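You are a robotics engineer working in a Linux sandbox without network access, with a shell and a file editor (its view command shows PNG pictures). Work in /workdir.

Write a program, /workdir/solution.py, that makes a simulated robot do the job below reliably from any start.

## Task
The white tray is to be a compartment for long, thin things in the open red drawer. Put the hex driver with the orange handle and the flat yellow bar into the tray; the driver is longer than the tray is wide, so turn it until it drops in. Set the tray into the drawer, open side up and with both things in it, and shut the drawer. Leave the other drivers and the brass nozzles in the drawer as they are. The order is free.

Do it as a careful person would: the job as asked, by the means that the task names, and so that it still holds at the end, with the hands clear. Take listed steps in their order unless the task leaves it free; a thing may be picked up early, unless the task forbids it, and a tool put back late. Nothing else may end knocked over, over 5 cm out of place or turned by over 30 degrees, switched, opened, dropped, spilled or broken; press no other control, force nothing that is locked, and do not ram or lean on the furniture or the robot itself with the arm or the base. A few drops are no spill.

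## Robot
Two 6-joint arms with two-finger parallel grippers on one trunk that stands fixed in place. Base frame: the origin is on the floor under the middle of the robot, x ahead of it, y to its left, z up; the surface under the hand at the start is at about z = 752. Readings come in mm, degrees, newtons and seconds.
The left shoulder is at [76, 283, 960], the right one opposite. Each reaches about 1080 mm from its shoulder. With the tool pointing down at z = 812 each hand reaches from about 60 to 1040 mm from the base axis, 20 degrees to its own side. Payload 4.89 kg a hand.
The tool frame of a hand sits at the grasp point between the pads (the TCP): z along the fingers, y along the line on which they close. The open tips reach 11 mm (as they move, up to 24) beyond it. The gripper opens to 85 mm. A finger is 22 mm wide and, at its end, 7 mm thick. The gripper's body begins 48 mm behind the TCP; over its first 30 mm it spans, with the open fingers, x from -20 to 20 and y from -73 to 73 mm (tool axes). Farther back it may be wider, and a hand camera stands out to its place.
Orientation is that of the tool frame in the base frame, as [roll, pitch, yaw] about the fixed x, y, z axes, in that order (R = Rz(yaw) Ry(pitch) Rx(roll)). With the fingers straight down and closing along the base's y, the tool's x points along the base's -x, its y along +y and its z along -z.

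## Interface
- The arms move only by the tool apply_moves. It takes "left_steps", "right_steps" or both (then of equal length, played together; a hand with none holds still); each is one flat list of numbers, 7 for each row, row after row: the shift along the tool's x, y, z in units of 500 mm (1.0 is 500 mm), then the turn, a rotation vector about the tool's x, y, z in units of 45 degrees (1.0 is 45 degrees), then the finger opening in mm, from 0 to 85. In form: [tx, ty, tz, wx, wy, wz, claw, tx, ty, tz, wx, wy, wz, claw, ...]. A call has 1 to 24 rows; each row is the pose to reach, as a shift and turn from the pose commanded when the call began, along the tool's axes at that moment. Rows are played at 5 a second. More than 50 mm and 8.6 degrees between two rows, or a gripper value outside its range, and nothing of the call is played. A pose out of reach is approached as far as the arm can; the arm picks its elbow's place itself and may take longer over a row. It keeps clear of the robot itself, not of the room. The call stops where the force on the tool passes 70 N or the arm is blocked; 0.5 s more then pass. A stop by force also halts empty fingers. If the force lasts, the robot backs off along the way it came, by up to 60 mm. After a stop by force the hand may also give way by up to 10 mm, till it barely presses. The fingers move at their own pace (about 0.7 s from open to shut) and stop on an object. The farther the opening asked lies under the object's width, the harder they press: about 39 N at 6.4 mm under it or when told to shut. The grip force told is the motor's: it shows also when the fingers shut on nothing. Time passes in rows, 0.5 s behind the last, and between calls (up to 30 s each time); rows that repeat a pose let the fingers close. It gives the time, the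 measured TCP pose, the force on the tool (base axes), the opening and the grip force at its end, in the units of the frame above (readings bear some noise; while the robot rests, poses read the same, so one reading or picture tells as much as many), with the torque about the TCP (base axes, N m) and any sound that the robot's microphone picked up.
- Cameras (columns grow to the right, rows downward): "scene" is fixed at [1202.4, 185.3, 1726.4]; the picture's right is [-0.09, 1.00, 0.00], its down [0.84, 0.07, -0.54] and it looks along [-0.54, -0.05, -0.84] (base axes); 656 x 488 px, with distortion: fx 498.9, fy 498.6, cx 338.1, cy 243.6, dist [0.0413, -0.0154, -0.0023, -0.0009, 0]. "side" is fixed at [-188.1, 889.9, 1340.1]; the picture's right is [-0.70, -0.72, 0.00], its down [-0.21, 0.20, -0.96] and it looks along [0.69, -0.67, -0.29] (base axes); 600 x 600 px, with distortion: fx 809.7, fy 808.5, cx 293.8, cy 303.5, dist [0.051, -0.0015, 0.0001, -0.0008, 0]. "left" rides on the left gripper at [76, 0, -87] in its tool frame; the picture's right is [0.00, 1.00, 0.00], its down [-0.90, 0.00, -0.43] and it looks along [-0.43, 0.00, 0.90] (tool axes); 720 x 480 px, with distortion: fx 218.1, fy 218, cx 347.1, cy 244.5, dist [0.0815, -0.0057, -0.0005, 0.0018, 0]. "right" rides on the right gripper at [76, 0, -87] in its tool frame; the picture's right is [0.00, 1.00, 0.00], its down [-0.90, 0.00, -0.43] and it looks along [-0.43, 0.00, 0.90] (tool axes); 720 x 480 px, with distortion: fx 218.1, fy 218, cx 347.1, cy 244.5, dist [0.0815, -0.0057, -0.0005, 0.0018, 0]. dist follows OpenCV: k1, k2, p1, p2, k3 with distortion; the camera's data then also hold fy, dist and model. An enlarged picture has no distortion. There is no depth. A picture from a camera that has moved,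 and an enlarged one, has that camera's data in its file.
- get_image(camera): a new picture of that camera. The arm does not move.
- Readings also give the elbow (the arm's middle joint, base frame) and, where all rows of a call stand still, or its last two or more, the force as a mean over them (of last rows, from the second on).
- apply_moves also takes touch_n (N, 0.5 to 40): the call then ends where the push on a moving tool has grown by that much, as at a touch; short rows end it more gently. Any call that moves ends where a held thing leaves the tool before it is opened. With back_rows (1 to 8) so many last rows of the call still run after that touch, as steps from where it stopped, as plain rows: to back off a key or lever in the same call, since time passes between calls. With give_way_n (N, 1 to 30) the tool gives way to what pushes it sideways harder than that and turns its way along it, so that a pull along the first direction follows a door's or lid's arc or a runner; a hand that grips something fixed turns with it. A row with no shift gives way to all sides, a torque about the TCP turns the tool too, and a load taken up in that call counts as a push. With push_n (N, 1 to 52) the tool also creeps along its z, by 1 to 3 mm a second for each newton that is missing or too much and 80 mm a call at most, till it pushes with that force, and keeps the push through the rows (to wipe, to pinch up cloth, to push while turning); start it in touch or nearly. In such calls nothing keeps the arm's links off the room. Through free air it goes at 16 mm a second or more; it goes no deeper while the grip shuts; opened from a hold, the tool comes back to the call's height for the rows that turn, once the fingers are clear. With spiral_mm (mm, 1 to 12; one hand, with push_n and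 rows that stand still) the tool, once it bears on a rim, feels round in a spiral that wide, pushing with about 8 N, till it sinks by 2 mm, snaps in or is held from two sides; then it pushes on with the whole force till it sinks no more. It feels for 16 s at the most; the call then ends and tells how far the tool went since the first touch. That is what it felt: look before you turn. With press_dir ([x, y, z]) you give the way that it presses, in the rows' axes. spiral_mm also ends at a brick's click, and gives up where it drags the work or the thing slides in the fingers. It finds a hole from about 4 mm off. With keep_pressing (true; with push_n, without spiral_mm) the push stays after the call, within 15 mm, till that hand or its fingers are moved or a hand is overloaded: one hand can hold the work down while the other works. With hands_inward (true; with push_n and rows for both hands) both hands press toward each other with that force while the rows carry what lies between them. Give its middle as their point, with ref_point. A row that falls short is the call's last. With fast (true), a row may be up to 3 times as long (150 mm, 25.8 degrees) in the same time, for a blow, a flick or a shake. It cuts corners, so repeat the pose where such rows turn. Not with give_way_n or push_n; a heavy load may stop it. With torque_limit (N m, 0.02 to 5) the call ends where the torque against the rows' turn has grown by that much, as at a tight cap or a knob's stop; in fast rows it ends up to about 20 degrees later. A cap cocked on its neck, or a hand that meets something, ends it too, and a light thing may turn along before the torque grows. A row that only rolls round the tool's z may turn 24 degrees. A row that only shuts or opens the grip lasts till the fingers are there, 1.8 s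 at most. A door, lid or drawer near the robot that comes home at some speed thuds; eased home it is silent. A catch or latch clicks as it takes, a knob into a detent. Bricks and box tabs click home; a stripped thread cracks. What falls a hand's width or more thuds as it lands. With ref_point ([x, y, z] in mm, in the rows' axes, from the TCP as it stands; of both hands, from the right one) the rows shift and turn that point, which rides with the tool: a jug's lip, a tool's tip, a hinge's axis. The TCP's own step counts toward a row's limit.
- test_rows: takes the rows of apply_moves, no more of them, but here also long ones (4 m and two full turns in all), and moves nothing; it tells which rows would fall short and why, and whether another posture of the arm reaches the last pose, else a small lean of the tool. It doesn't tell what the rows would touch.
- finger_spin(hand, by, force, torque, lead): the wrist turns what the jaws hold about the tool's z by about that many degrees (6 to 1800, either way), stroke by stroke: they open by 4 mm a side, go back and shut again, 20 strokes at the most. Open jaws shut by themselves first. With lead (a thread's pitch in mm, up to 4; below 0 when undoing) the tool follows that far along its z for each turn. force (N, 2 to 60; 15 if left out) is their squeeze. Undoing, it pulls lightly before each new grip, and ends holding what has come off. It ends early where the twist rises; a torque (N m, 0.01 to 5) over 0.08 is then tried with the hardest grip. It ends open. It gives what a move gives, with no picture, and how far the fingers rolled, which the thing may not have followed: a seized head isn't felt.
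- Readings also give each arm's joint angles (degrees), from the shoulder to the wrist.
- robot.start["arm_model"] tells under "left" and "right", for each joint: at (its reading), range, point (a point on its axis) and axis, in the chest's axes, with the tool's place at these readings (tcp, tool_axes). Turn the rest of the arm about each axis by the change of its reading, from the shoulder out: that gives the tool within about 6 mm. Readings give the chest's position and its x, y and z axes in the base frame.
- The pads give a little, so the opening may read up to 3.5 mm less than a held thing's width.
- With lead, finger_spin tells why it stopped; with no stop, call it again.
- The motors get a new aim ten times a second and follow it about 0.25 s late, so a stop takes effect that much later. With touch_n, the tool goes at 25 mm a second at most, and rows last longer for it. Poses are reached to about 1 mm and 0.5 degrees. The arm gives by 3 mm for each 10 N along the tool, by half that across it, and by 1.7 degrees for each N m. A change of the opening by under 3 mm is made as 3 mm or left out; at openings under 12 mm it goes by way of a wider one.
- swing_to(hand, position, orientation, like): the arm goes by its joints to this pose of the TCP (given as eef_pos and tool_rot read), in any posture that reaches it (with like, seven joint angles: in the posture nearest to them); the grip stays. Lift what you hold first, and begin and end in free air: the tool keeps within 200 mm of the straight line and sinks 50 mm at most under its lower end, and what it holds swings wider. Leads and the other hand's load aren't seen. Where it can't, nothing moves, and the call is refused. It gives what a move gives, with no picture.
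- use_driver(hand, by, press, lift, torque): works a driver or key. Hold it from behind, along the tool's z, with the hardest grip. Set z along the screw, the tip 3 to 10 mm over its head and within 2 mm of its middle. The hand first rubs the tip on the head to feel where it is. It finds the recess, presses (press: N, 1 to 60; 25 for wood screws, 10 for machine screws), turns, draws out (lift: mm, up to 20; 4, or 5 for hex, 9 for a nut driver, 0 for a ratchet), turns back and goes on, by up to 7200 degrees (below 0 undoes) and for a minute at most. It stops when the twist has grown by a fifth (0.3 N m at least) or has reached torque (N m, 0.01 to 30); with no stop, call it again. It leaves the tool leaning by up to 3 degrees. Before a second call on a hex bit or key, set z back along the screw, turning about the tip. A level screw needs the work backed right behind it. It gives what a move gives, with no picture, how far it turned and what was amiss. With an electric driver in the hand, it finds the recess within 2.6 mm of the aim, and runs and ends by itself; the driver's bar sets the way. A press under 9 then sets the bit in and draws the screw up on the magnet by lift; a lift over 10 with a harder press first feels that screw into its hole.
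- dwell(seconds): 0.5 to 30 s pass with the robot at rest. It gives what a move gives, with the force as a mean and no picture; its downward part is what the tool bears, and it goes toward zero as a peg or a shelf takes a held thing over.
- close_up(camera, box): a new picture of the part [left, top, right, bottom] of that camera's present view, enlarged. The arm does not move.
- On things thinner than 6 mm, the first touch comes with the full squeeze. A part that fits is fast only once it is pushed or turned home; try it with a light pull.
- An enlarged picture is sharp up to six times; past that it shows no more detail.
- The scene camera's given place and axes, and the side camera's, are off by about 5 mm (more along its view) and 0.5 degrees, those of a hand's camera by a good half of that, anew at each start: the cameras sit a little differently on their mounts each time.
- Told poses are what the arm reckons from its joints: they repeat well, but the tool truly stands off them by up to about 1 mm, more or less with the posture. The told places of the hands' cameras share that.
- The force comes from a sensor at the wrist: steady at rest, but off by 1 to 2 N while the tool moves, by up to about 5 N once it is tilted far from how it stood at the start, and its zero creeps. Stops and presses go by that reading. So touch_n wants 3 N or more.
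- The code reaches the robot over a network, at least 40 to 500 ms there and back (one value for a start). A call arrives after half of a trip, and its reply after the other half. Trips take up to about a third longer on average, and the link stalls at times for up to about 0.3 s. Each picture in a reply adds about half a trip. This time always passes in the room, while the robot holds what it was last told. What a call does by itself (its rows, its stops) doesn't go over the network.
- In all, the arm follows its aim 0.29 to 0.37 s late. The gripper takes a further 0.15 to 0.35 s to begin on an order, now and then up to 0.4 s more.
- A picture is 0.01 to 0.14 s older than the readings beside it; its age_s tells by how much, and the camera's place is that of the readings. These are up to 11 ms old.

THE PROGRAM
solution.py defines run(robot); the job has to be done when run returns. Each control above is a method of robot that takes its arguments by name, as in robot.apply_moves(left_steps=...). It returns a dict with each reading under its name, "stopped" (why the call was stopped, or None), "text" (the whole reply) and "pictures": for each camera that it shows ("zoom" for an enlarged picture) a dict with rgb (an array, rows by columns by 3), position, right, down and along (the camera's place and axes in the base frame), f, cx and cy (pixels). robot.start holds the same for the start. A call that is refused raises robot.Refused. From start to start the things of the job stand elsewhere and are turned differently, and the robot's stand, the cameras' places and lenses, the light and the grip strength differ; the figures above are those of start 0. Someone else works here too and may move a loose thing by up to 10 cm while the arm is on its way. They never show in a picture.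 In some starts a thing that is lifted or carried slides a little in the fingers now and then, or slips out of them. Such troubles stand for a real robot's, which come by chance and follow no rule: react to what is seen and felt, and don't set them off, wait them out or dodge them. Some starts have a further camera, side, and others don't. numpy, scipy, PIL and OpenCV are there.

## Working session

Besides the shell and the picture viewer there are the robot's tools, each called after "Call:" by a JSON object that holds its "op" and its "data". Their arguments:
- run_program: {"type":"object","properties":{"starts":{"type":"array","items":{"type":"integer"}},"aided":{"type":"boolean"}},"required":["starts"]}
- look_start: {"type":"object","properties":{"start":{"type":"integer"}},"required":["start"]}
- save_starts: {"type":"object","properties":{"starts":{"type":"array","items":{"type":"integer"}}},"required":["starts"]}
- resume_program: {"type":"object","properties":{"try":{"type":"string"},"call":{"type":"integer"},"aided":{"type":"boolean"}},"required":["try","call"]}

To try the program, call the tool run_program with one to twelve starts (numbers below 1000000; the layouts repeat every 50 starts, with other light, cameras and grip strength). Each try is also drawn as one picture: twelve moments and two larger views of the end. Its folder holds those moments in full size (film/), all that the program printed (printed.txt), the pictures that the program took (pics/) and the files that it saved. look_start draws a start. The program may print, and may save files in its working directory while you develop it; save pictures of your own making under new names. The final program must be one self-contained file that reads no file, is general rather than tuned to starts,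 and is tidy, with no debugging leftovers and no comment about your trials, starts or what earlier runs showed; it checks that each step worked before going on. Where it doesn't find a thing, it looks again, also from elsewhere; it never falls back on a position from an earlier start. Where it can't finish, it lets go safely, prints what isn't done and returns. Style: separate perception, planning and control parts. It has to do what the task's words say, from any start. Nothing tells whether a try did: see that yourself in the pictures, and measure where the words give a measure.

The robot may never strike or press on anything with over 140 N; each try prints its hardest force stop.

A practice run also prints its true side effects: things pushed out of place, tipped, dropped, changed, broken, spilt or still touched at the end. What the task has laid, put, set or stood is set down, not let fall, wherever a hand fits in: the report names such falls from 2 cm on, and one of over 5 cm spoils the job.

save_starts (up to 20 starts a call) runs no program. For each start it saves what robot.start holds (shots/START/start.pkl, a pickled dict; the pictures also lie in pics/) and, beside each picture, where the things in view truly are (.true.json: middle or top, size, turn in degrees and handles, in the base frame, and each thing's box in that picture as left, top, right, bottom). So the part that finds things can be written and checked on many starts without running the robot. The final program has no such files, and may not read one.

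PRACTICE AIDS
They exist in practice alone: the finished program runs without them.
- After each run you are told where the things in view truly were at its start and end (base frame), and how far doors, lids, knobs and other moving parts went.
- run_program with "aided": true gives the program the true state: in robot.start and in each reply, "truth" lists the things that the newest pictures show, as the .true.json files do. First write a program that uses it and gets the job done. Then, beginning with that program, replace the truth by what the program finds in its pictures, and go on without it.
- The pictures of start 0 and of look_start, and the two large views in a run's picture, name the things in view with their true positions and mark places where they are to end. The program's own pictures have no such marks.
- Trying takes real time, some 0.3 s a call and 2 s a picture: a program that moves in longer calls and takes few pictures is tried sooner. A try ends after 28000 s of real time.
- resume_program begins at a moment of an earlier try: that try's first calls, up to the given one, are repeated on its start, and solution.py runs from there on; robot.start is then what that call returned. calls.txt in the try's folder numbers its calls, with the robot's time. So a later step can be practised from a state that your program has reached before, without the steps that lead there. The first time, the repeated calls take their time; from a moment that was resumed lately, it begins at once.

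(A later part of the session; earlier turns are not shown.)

Call:
{"op": "run_program", "data": {"starts": [0,1,2,3,4,5,7,8], "aided": true}}

```text
start 0: the program ran to its end; ended at 197 s after 90 calls; force stops 0; side effects: none; picture: runs/010_start0/film.png
truly, at the start (base frame, mm): hex driver middle [1020.0, 121.0, 910.0], turned 95.0 degrees; white sorting tray top [859.0, 187.0, 903.0], turned -91.0 degrees; test bar middle [748.0, 88.0, 905.0], turned 90.0 degrees; sorting tray middle [859.0, 187.0, 911.0], turned -91.0 degrees; inside of the third island drawer top [594.0, 17.0, 752.0], turned -90.0 degrees; third island drawer middle [536.0, 17.0, 784.0], slid to 300.0 (shut 0.0, open 312.0); brass nozzle middle [548.0, -103.0, 762.0], turned -84.0 degrees; brass nozzle middle [549.0, -64.0, 762.0], turned -76.0 degrees; brass nozzle middle [547.0, -157.0, 762.0], turned -104.0 degrees; hex driver middle [647.0, 132.0, 762.0], turned -77.0 degrees; brass nozzle middle [548.0, -193.0, 762.0], turned -77.0 degrees; brass nozzle middle [548.0, -10.0, 762.0], turned -97.0 degrees; hex driver middle [456.0, 137.0, 762.0], turned -78.0 degrees
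truly, at the end (base frame, mm): hex driver middle [838.0, 117.0, 765.0], turned 102.0 degrees; test bar middle [883.0, 124.0, 760.0], turned 101.0 degrees; sorting tray middle [853.0, 122.0, 763.0], turned -79.0 degrees; third island drawer middle [836.0, 17.0, 784.0], slid to -0.0 (shut 0.0, open 312.0)
truly, parts that move: third island drawer slides from 0 (shut) to 312 (open) mm: 300 at the start, -0 to 300 on the way, -0 at the end; white printer print head slides from -90 (shut) to 90 (open) mm: 0 at the start, 0 to 0 on the way, 0 at the end; white printer gantry slides from -100 (shut) to 10 (open) mm: -0 at the start, -0 to -0 on the way, -0 at the end; white printer model dial turns from 0 (shut) to 60 (open) degrees: -0 at the start, -0 to -0 on the way, -0 at the end; white printer bed carriage slides from -50 (shut) to 30 (open) mm: -0 at the start, -0 to -0 on the way, -0 at the end; third pull-out board slides from 0 (shut) to 300 (open) mm: 0 at the start, 0 to 0 on the way, 0 at the end; second island drawer slides from 0 (shut) to 312 (open) mm: 0 at the start, 0 to 0 on the way, 0 at the end
Setback: the left hand did not get through (stopped in row 7 (left hand): the held thing left the tool; the commanded pose is now the measured one).
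Done: both things lie in the tray, the tray is in the drawer, and the drawer is shut.
calls 90 time 196.4 cpu 20

start 1: the program ran to its end; ended at 215 s after 86 calls; force stops 0; side effects: none; picture: runs/010_start1/film.png
truly, at the start (base frame, mm): hex driver middle [834.0, 417.0, 910.0], turned 178.0 degrees; white sorting tray top [759.0, 224.0, 903.0], turned 166.0 degrees; test bar middle [899.0, -219.0, 905.0], turned -116.0 degrees; sorting tray middle [759.0, 224.0, 911.0], turned 166.0 degrees; inside of the third island drawer top [594.0, 17.0, 752.0], turned -90.0 degrees; third island drawer middle [536.0, 17.0, 784.0], slid to 300.0 (shut 0.0, open 312.0); brass nozzle middle [548.0, -193.0, 762.0], turned -77.0 degrees; brass nozzle middle [547.0, -157.0, 762.0], turned -104.0 degrees; brass nozzle middle [548.0, -103.0, 762.0], turned -84.0 degrees; brass nozzle middle [549.0, -64.0, 762.0], turned -76.0 degrees; brass nozzle middle [548.0, -10.0, 762.0], turned -97.0 degrees; printed cube middle [895.0, 310.0, 914.0], turned 0.0 degrees
truly, at the end (base frame, mm): hex driver middle [837.0, 116.0, 765.0], turned -79.0 degrees; test bar middle [879.0, 125.0, 760.0], turned 100.0 degrees; sorting tray middle [853.0, 122.0, 763.0], turned -78.0 degrees; third island drawer middle [836.0, 17.0, 784.0], slid to -0.0 (shut 0.0, open 312.0)
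truly, parts that move: third island drawer slides from 0 (shut) to 312 (open) mm: 300 at the start, -0 to 300 on the way, -0 at the end; white printer print head slides from -90 (shut) to 90 (open) mm: 0 at the start, 0 to 0 on the way, 0 at the end; white printer gantry slides from -100 (shut) to 10 (open) mm: -0 at the start, -0 to -0 on the way, -0 at the end; white printer model dial turns from 0 (shut) to 60 (open) degrees: -0 at the start, -0 to -0 on the way, -0 at the end; white printer bed carriage slides from -50 (shut) to 30 (open) mm: -0 at the start, -0 to -0 on the way, -0 at the end; second island drawer slides from 0 (shut) to 312 (open) mm: 0 at the start, 0 to 0 on the way, 0 at the end; third pull-out board slides from 0 (shut) to 300 (open) mm: 0 at the start, 0 to 0 on the way, 0 at the end; second pull-out board slides from 0 (shut) to 300 (open) mm: 0 at the start, 0 to 0 on the way, 0 at the end
Done: both things lie in the tray, the tray is in the drawer, and the drawer is shut.
calls 86 time 214.8 cpu 17

start 2: the program ran to its end; ended at 202 s after 96 calls; force stops 0; side effects: none; picture: runs/010_start2/film.png
truly, at the start (base frame, mm): hex driver middle [841.0, 134.0, 910.0], turned -16.0 degrees; white sorting tray top [803.0, -8.0, 903.0], turned 172.0 degrees; test bar middle [824.0, -269.0, 905.0], turned -159.0 degrees; sorting tray middle [803.0, -8.0, 911.0], turned 172.0 degrees; inside of the third island drawer top [544.0, -33.0, 752.0], turned -90.0 degrees; third island drawer middle [486.0, -33.0, 784.0], slid to 300.0 (shut 0.0, open 312.0); brass nozzle middle [497.0, -207.0, 762.0], turned -104.0 degrees; brass nozzle middle [498.0, -243.0, 762.0], turned -77.0 degrees; brass nozzle middle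 [498.0, -153.0, 762.0], turned -84.0 degrees; brass nozzle middle [499.0, -114.0, 762.0], turned -76.0 degrees; brass nozzle middle [498.0, -60.0, 762.0], turned -97.0 degrees; hex driver middle [406.0, 87.0, 762.0], turned -78.0 degrees; hex driver middle [597.0, 82.0, 762.0], turned -77.0 degrees
truly, at the end (base frame, mm): hex driver middle [814.0, 98.0, 765.0], turned -77.0 degrees; test bar middle [771.0, 90.0, 760.0], turned 103.0 degrees; sorting tray middle [798.0, 94.0, 763.0], turned 103.0 degrees; third island drawer middle [786.0, -33.0, 784.0], slid to -0.0 (shut 0.0, open 312.0)
truly, parts that move: third island drawer slides from 0 (shut) to 312 (open) mm: 300 at the start, -0 to 300 on the way, -0 at the end; white printer gantry slides from -100 (shut) to 10 (open) mm: -0 at the start, -0 to -0 on the way, -0 at the end; white printer print head slides from -90 (shut) to 90 (open) mm: 0 at the start, 0 to 0 on the way, 0 at the end; white printer model dial turns from 0 (shut) to 60 (open) degrees: -0 at the start, -0 to -0 on the way, -0 at the end; white printer bed carriage slides from -50 (shut) to 30 (open) mm: -0 at the start, -0 to -0 on the way, -0 at the end; third pull-out board slides from 0 (shut) to 300 (open) mm: 0 at the start, 0 to 0 on the way, 0 at the end; second island drawer slides from 0 (shut) to 312 (open) mm: 0 at the start, 0 to 0 on the way, 0 at the end; white printer home button slides from 0 (shut) to 3 (open) mm: -0 at the start, -0 to -0 on the way, -0 at the end
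Setback: the fingers missed the bar.
Done: both things lie in the tray, the tray is in the drawer, and the drawer is shut.
calls 96 time 202.2 cpu 18

start 3: the program ran to its end; ended at 229 s after 100 calls; force stops 0; side effects: none; picture: runs/010_start3/film.png
truly, at the start (base frame, mm): hex driver middle [729.0, 203.0, 910.0], turned 75.0 degrees; white sorting tray top [908.0, -34.0, 903.0], turned -125.0 degrees; test bar middle [692.0, -287.0, 905.0], turned 85.0 degrees; sorting tray middle [908.0, -34.0, 911.0], turned -125.0 degrees; inside of the third island drawer top [544.0, -33.0, 752.0], turned -90.0 degrees; third island drawer middle [486.0, -33.0, 784.0], slid to 300.0 (shut 0.0, open 312.0); brass nozzle middle [498.0, -243.0, 762.0], turned -77.0 degrees; brass nozzle middle [497.0, -207.0, 762.0], turned -104.0 degrees; brass nozzle middle [498.0, -153.0, 762.0], turned -84.0 degrees; brass nozzle middle [499.0, -114.0, 762.0], turned -76.0 degrees; hex driver middle [597.0, 82.0, 762.0], turned -77.0 degrees; brass nozzle middle [498.0, -60.0, 762.0], turned -97.0 degrees; hex driver middle [406.0, 87.0, 762.0], turned -78.0 degrees
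truly, at the end (base frame, mm): hex driver middle [777.0, 73.0, 765.0], turned 101.0 degrees; test bar middle [830.0, 82.0, 760.0], turned 101.0 degrees; sorting tray middle [801.0, 77.0, 763.0], turned -78.0 degrees; third island drawer middle [786.0, -33.0, 784.0], slid to -0.0 (shut 0.0, open 312.0)
truly, parts that move: third island drawer slides from 0 (shut) to 312 (open) mm: 300 at the start, -0 to 300 on the way, -0 at the end; white printer gantry slides from -100 (shut) to 10 (open) mm: -0 at the start, -0 to -0 on the way, -0 at the end; white printer model dial turns from 0 (shut) to 60 (open) degrees: -0 at the start, -0 to -0 on the way, -0 at the end; white printer bed carriage slides from -50 (shut) to 30 (open) mm: -0 at the start, -0 to -0 on the way, -0 at the end; third pull-out board slides from 0 (shut) to 300 (open) mm: 0 at the start, 0 to 0 on the way, 0 at the end; fourth island drawer slides from 0 (shut) to 312 (open) mm: 0 at the start, 0 to 0 on the way, 0 at the end; white printer home button slides from 0 (shut) to 3 (open) mm: -0 at the start, -0 to -0 on the way, -0 at the end; white printer load and eject button slides from 0 (shut) to 3 (open) mm: -0 at the start, -0 to -0 on the way, -0 at the end
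Setback: the right hand did not get through (stopped in row 4 (right hand): the held thing left the tool; the commanded pose is now the measured one).
Setback: the right hand did not get through (stopped in row 1 (right hand): the held thing left the tool; the commanded pose is now the measured one).
Done: both things lie in the tray, the tray is in the drawer, and the drawer is shut.
calls 100 time 229.2 cpu 21

start 4: the program ran to its end; ended at 147 s after 70 calls; force stops 0; side effects: none; picture: runs/010_start4/film.png
truly, at the start (base frame, mm): hex driver middle [766.0, 288.0, 910.0], turned 0.0 degrees; white sorting tray top [842.0, 24.0, 903.0], turned -19.0 degrees; test bar middle [844.0, -167.0, 905.0], turned 166.0 degrees; sorting tray middle [842.0, 24.0, 911.0], turned -19.0 degrees; inside of the third island drawer top [594.0, 17.0, 752.0], turned -90.0 degrees; third island drawer middle [536.0, 17.0, 784.0], slid to 300.0 (shut 0.0, open 312.0); hex driver middle [647.0, 132.0, 762.0], turned -77.0 degrees; hex driver middle [456.0, 137.0, 762.0], turned -78.0 degrees; brass nozzle middle [548.0, -10.0, 762.0], turned -97.0 degrees; brass nozzle middle [548.0, -193.0, 762.0], turned -77.0 degrees
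truly, at the end (base frame, mm): hex driver middle [841.0, 118.0, 765.0], turned -78.0 degrees; test bar middle [877.0, 142.0, 760.0], turned 103.0 degrees; sorting tray middle [858.0, 121.0, 763.0], turned -78.0 degrees; third island drawer middle [836.0, 17.0, 784.0], slid to -0.0 (shut 0.0, open 312.0)
truly, parts that move: third island drawer slides from 0 (shut) to 312 (open) mm: 300 at the start, -0 to 300 on the way, -0 at the end; white printer gantry slides from -100 (shut) to 10 (open) mm: -0 at the start, -0 to -0 on the way, -0 at the end; white printer model dial turns from 0 (shut) to 60 (open) degrees: -0 at the start, -0 to -0 on the way, -0 at the end; white printer bed carriage slides from -50 (shut) to 30 (open) mm: -0 at the start, -0 to -0 on the way, -0 at the end; second island drawer slides from 0 (shut) to 312 (open) mm: 0 at the start, 0 to 0 on the way, 0 at the end; third pull-out board slides from 0 (shut) to 300 (open) mm: 0 at the start, 0 to 0 on the way, 0 at the end; second pull-out board slides from 0 (shut) to 300 (open) mm: 0 at the start, 0 to 0 on the way, 0 at the end; fourth island drawer slides from 0 (shut) to 312 (open) mm: 0 at the start, 0 to 0 on the way, 0 at the end
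Done: both things lie in the tray, the tray is in the drawer, and the drawer is shut.
calls 70 time 146.9 cpu 13

start 5: the program ran to its end; ended at 162 s after 71 calls; force stops 0; side effects: none; picture: runs/010_start5/film.png
truly, at the start (base frame, mm): hex driver middle [738.0, 225.0, 910.0], turned -171.0 degrees; white sorting tray top [927.0, 27.0, 903.0], turned -146.0 degrees; test bar middle [837.0, -429.0, 905.0], turned 32.0 degrees; sorting tray middle [927.0, 27.0, 911.0], turned -146.0 degrees; inside of the third island drawer top [594.0, -83.0, 752.0], turned -90.0 degrees; third island drawer middle [536.0, -83.0, 784.0], slid to 300.0 (shut 0.0, open 312.0); brass nozzle middle [547.0, -257.0, 762.0], turned -104.0 degrees; brass nozzle middle [548.0, -293.0, 762.0], turned -77.0 degrees; brass nozzle middle [548.0, -203.0, 762.0], turned -84.0 degrees; brass nozzle middle [549.0, -164.0, 762.0], turned -76.0 degrees; brass nozzle middle [548.0, -110.0, 762.0], turned -97.0 degrees
truly, at the end (base frame, mm): hex driver middle [836.0, 23.0, 765.0], turned 102.0 degrees; test bar middle [878.0, 27.0, 760.0], turned 102.0 degrees; sorting tray middle [852.0, 26.0, 763.0], turned -78.0 degrees; third island drawer middle [836.0, -83.0, 784.0], slid to -0.0 (shut 0.0, open 312.0)
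truly, parts that move: third island drawer slides from 0 (shut) to 312 (open) mm: 300 at the start, -0 to 300 on the way, -0 at the end; white printer print head slides from -90 (shut) to 90 (open) mm: 0 at the start, 0 to 0 on the way, 0 at the end; white printer gantry slides from -100 (shut) to 10 (open) mm: -0 at the start, -0 to -0 on the way, -0 at the end; white printer model dial turns from 0 (shut) to 60 (open) degrees: -0 at the start, -0 to -0 on the way, -0 at the end; white printer bed carriage slides from -50 (shut) to 30 (open) mm: -0 at the start, -0 to -0 on the way, -0 at the end; second island drawer slides from 0 (shut) to 312 (open) mm: 0 at the start, 0 to 0 on the way, 0 at the end; second pull-out board slides from 0 (shut) to 300 (open) mm: 0 at the start, 0 to 0 on the way, 0 at the end; third pull-out board slides from 0 (shut) to 300 (open) mm: 0 at the start, 0 to 0 on the way, 0 at the end
Done: both things lie in the tray, the tray is in the drawer, and the drawer is shut.
calls 71 time 161.7 cpu 13

start 7: the program ran to its end; ended at 143 s after 68 calls; force stops 0; side effects: none; picture: runs/010_start7/film.png
truly, at the start (base frame, mm): hex driver middle [861.0, 385.0, 910.0], turned 48.0 degrees; white sorting tray top [808.0, 221.0, 903.0], turned 14.0 degrees; test bar middle [906.0, -49.0, 905.0], turned 160.0 degrees; sorting tray middle [808.0, 221.0, 911.0], turned 14.0 degrees; inside of the third island drawer top [594.0, 17.0, 752.0], turned -90.0 degrees; third island drawer middle [536.0, 17.0, 784.0], slid to 300.0 (shut 0.0, open 312.0); brass nozzle middle [547.0, -157.0, 762.0], turned -104.0 degrees; brass nozzle middle [548.0, -193.0, 762.0], turned -77.0 degrees; brass nozzle middle [548.0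, -103.0, 762.0], turned -84.0 degrees; brass nozzle middle [549.0, -64.0, 762.0], turned -76.0 degrees; brass nozzle middle [548.0, -10.0, 762.0], turned -97.0 degrees
truly, at the end (base frame, mm): hex driver middle [838.0, 117.0, 765.0], turned -77.0 degrees; white sorting tray top [854.0, 122.0, 755.0], turned -78.0 degrees; test bar middle [877.0, 133.0, 760.0], turned 103.0 degrees; sorting tray middle [854.0, 122.0, 763.0], turned -78.0 degrees; third island drawer middle [836.0, 17.0, 784.0], slid to -0.0 (shut 0.0, open 312.0)
truly, parts that move: third island drawer slides from 0 (shut) to 312 (open) mm: 300 at the start, -0 to 300 on the way, -0 at the end; white printer gantry slides from -100 (shut) to 10 (open) mm: -0 at the start, -0 to -0 on the way, -0 at the end; white printer model dial turns from 0 (shut) to 60 (open) degrees: -0 at the start, -0 to -0 on the way, -0 at the end; white printer bed carriage slides from -50 (shut) to 30 (open) mm: -0 at the start, -0 to -0 on the way, -0 at the end; second island drawer slides from 0 (shut) to 312 (open) mm: 0 at the start, 0 to 0 on the way, 0 at the end; second pull-out board slides from 0 (shut) to 300 (open) mm: 0 at the start, 0 to 0 on the way, 0 at the end; third pull-out board slides from 0 (shut) to 300 (open) mm: 0 at the start, 0 to 0 on the way, 0 at the end
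Done: both things lie in the tray, the tray is in the drawer, and the drawer is shut.
calls 68 time 142.7 cpu 13

start 8: the program ran to its end; ended at 186 s after 89 calls; force stops 0; side effects: none; picture: runs/010_start8/film.png
truly, at the start (base frame, mm): hex driver middle [689.0, 94.0, 910.0], turned -118.0 degrees; white sorting tray top [925.0, -45.0, 903.0], turned 138.0 degrees; test bar middle [746.0, -154.0, 905.0], turned -70.0 degrees; sorting tray middle [925.0, -45.0, 911.0], turned 138.0 degrees; inside of the third island drawer top [544.0, -83.0, 752.0], turned -90.0 degrees; third island drawer middle [486.0, -83.0, 784.0], slid to 300.0 (shut 0.0, open 312.0); hex driver middle [597.0, 32.0, 762.0], turned -77.0 degrees; brass nozzle middle [498.0, -293.0, 762.0], turned -77.0 degrees; hex driver middle [406.0, 37.0, 762.0], turned -78.0 degrees; brass nozzle middle [497.0, -257.0, 762.0], turned -104.0 degrees; printed cube middle [878.0, 210.0, 914.0], turned 0.0 degrees; brass nozzle middle [498.0, -203.0, 762.0], turned -84.0 degrees; white printer model dial middle [965.0, -325.0, 940.0], turned to -0.0 degrees (shut 0.0, open 60.0); brass nozzle middle [498.0, -110.0, 762.0], turned -97.0 degrees; brass nozzle middle [499.0, -164.0, 762.0], turned -76.0 degrees; white printer gantry middle [1008.0, -475.0, 1232.0], slid to -0.0 (shut -100.0, open 10.0)
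truly, at the end (base frame, mm): hex driver middle [786.0, 29.0, 765.0], turned -78.0 degrees; test bar middle [825.0, 49.0, 760.0], turned -78.0 degrees; sorting tray middle [803.0, 30.0, 763.0], turned 102.0 degrees; third island drawer middle [786.0, -83.0, 784.0], slid to -0.0 (shut 0.0, open 312.0)
truly, parts that move: third island drawer slides from 0 (shut) to 312 (open) mm: 300 at the start, -0 to 300 on the way, -0 at the end; white printer model dial turns from 0 (shut) to 60 (open) degrees: -0 at the start, -0 to -0 on the way, -0 at the end; white printer gantry slides from -100 (shut) to 10 (open) mm: -0 at the start, -0 to -0 on the way, -0 at the end; white printer print head slides from -90 (shut) to 90 (open) mm: 0 at the start, 0 to 0 on the way, 0 at the end; white printer bed carriage slides from -50 (shut) to 30 (open) mm: -0 at the start, -0 to -0 on the way, -0 at the end; third pull-out board slides from 0 (shut) to 300 (open) mm: 0 at the start, 0 to 0 on the way, 0 at the end; second island drawer slides from 0 (shut) to 312 (open) mm: 0 at the start, 0 to 0 on the way, 0 at the end
Setback: the left hand did not get through (stopped in row 6 (left hand): the held thing left the tool; the commanded pose is now the measured one).
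Done: both things lie in the tray, the tray is in the drawer, and the drawer is shut.
calls 89 time 186.2 cpu 19
```

```bash
cd /workdir; for s in 0 2 3 8; do echo == $s; grep -B7 -A5 Setback runs/010_start$s/log.txt | grep -v shift | cut -c1-165; done
```

```text
== 0
   #41 settle bar [884.6 187.3 908. ] yaw 89.0 tilt 0.0  ERR [1.3 0.4 0. ] yaw -0.0 tt 0 sc 0.93 sh 1.00
MOVE #41 t87.2 left tray -> drawer tilt 0 skew 0 cant 0 at [ 0. 58.] open 21 bal 1 cost 9
   #43 settle tray [858.6 188.  911. ] yaw 89.4 tilt 0.0  ERR [1.  0.4 0. ] yaw 0.4 tt 0 sc 1.00 sh 0.79
   #43 settle driver [841.9 188.3 913. ] yaw 89.7 tilt 0.0  ERR [1.3 0.1 0. ] yaw 0.7 tt 0 sc 0.96 sh 1.00
   #43 settle bar [885.5 186.5 908. ] yaw 89.5 tilt 0.0  ERR [ 0.5 -0.5  0. ] yaw 0.5 tt 0 sc 0.96 sh 1.00
   #48 in hand tray [858.  188.7 948. ] yaw 89.9 tilt 2.1  ERR [1.7 0.1 1. ] yaw -0.1 tt 0 moved [0.2 1.  0.5]
   #49 t102.2 left [629.0, 144.9, 964.7] F [0.2, -0.3, -0.5] gap 0.0 ['stopped in row 7 (left hand): the held thing left the tool; the commanded pose is now the meas
Setback: the left hand did not get through (stopped in row 7 (left hand): the held thing left the tool; the commanded pose is now the measured one).
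   #53 search tray [762.9 166.6 911. ] yaw 94.8 tilt 0.0  ERR [-1.5 -0.8  0. ] yaw 0.8 tt 0 sc 1.00 sh 1.00
   #55 search tray [762.  167.2 911. ] yaw 94.9 tilt 0.0  ERR [-0.8  0.1  0. ] yaw 0.9 tt 0 sc 1.00 sh 1.00
   #56 settle tray [762.  167.3 911. ] yaw 94.9 tilt 0.0  ERR [-0.7  0.1  0. ] yaw 0.9 tt 0 sc 1.00 sh 1.00
== 2
   #22 settle tray [803.6  -8.3 911. ] yaw 172.1 tilt 0.0  ERR [-0.6  0.2  0. ] yaw 0.1 tt 0 sc 1.00 sh 0.62
   #24 t52.9 left [781.7, 12.1, 928.3] F [-0.1, 0.2, 2.0] gap 19.2 ['stopped in row 3 (left hand): TOUCH']
   #24 lower True [ 0.1  0.  -1.5]
   #27 settle tray [803.8  -8.1 911. ] yaw 172.2 tilt 0.0  ERR [-0.8 -0.   0. ] yaw 0.2 tt 0 sc 1.00 sh 0.66
   #27 settle driver [805.5   8.9 913. ] yaw -7.9 tilt 0.0  ERR [0.5 0.  0. ] yaw 0.1 tt 0 sc 0.96 sh 1.00
MOVE #27 t56.1 right bar -> tray tilt 24 skew 0 cant 0 at [4. 0.] open 34 bal 1 cost 14
   #30 settle bar [ 825.4 -268.   905. ] yaw 21.2 tilt 0.0  ERR [1.6 0.5 0. ] yaw 0.2 tt 0 sc 1.00 sh 1.00
Setback: the fingers missed the bar.
   #37 search bar [ 917.  -242.9  905. ] yaw 18.1 tilt 0.0  ERR [ 0.9 -0.2  0. ] yaw 0.1 tt 0 sc 1.00 sh 0.95
   #40 search bar [ 915.4 -243.   905. ] yaw 18.3 tilt 0.0  ERR [-0.6  0.2  0. ] yaw 0.3 tt 0 sc 0.99 sh 0.97
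   #41 settle bar [ 914.9 -242.9  905. ] yaw 18.3 tilt 0.0  ERR [-1.   0.4  0. ] yaw 0.3 tt 0 sc 0.99 sh 0.97
== 3
   #23 t53.3 right [878.2, -46.2, 931.5] F [0.7, -0.3, 0.9] gap 19.1 ['stopped in row 3 (right hand): TOUCH']
   #23 lower True [ 0.   0.3 -2.1]
   #26 settle tray [907.  -34.3 911. ] yaw 55.3 tilt 0.0  ERR [-0.8  0.6  0. ] yaw 0.3 tt 0 sc 1.00 sh 0.77
   #26 settle driver [893.7 -23.4 913. ] yaw 55.7 tilt 0.0  ERR [-0.5 -0.   0. ] yaw 0.7 tt 0 sc 1.00 sh 1.00
MOVE #26 t57.6 right bar -> tray tilt 24 skew 0 cant 0 at [4. 0.] open 34 bal 1 cost 12
   #29 settle bar [ 691.5 -285.6  905. ] yaw 84.7 tilt 0.0  ERR [1.3 0.6 0. ] yaw -0.3 tt 0 sc 0.95 sh 1.00
   #33 t76.5 right [690.5, -291.9, 964.8] F [-0.5, 0.2, -1.1] gap 0.0 ['stopped in row 4 (right hand): the held thing left the tool; the commanded pose is now the me
Setback: the right hand did not get through (stopped in row 4 (right hand): the held thing left the tool; the commanded pose is now the measured one).
   #37 search bar [ 690.4 -287.5  905. ] yaw 84.8 tilt 0.0  ERR [-0.6  0.5  0. ] yaw -0.2 tt 0 sc 1.00 sh 1.00
   #38 settle bar [ 690.8 -287.   905. ] yaw 84.8 tilt 0.0  ERR [0.  0.2 0. ] yaw -0.2 tt 0 sc 1.00 sh 1.00
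MOVE #38 t84.9 right bar -> tray tilt 24 skew 0 cant 0 at [4. 0.] open 34 bal 1 cost 12
   #40 settle bar [ 690.6 -286.   905. ] yaw 84.7 tilt 0.0  ERR [0.9 0.5 0. ] yaw -0.3 tt 0 sc 0.95 sh 1.00
--
MOVE #52 t112.7 right tray -> drawer tilt 12 skew 0 cant 0 at [ 2. 58.] open 21 bal 1 cost 15
   #54 settle tray [907.4 -34.  911. ] yaw 55.5 tilt 0.0  ERR [-0.3  0.5  0. ] yaw 0.5 tt 0 sc 1.00 sh 0.84
   #54 settle driver [893.9 -23.4 913. ] yaw 55.6 tilt 0.0  ERR [-1.   0.7  0. ] yaw 0.6 tt 0 sc 0.95 sh 1.00
   #54 settle bar none
   #55 search bar [926.1 -46.9 908. ] yaw 55.8 tilt 0.0  ERR [ 0.7 -0.8  0. ] yaw 0.8 tt 0 sc 0.99 sh 1.00
   #60 in hand tray none
   #61 t128.0 right [853.7, -2.3, 966.2] F [0.4, 0.2, -0.5] gap 0.0 ['stopped in row 1 (right hand): the held thing left the tool; the commanded pose is now the meas
Setback: the right hand did not get through (stopped in row 1 (right hand): the held thing left the tool; the commanded pose is now the measured one).
   #66 search tray [903.1 -29.7 911. ] yaw 56.9 tilt 0.0  ERR [-0.3  1.   0. ] yaw -0.1 tt 0 sc 1.00 sh 1.00
   #67 settle tray [903.2 -29.9 911. ] yaw 56.9 tilt 0.0  ERR [-0.4  0.7  0. ] yaw -0.1 tt 0 sc 1.00 sh 1.00
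   #69 search driver [884.3 -15.5 913. ] yaw 56.6 tilt 0.0  ERR [0.  0.9 0. ] yaw 0.6 tt 46 sc 0.98 sh 1.00
== 8
   clutter [(374, 450, 16, 16), (268, 503, 70, 40), (334, 355, 18, 16), (262, 293, 18, 17), (405, 262, 20, 18), (474, 105, 21, 16)]
MOVE #15 t28.8 left driver -> tray tilt 24 skew 0 cant 0 at [-20.   0.] open 37 bal 1 cost 12
   #18 settle driver none
   #19 search driver [713.8 140.1 910. ] yaw -118.5 tilt 0.0  ERR [-0.  -0.3  0. ] yaw -0.5 tt 0 sc 0.98 sh 1.00
   #21 settle driver [714.3 141.1 910. ] yaw -118.4 tilt 0.0  ERR [-1.1 -0.3  0. ] yaw -0.4 tt 0 sc 0.98 sh 1.00
   #26 in hand driver [712.2 139.6 944.6] yaw -119.1 tilt 0.1  ERR [ 0.7 -0.5 -1.4] yaw -0.1 tt 0 moved [ 2.  -0.2 -0.9]
   #27 t53.2 left [797.4, 99.9, 965.5] F [-1.1, -0.1, -0.5] gap 0.0 ['stopped in row 6 (left hand): the held thing left the tool; the commanded pose is now the measu
Setback: the left hand did not get through (stopped in row 6 (left hand): the held thing left the tool; the commanded pose is now the measured one).
   #31 search driver [762.   88.6 910. ] yaw -93.2 tilt 0.0  ERR [ 1.5 -1.   0. ] yaw -0.2 tt 0 sc 0.98 sh 1.00
   #32 settle driver [762.7  88.3 910. ] yaw -93.3 tilt 0.0  ERR [ 1.7 -0.2  0. ] yaw -0.3 tt 0 sc 0.96 sh 1.00
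MOVE #32 t60.8 left driver -> tray tilt 24 skew 0 cant 0 at [-20.   0.] open 37 bal 1 cost 12
   #34 settle driver [761.5  90.1 910. ] yaw -93.7 tilt 0.0  ERR [ 0.  -1.5  0. ] yaw -0.7 tt 0 sc 0.98 sh 1.00
```

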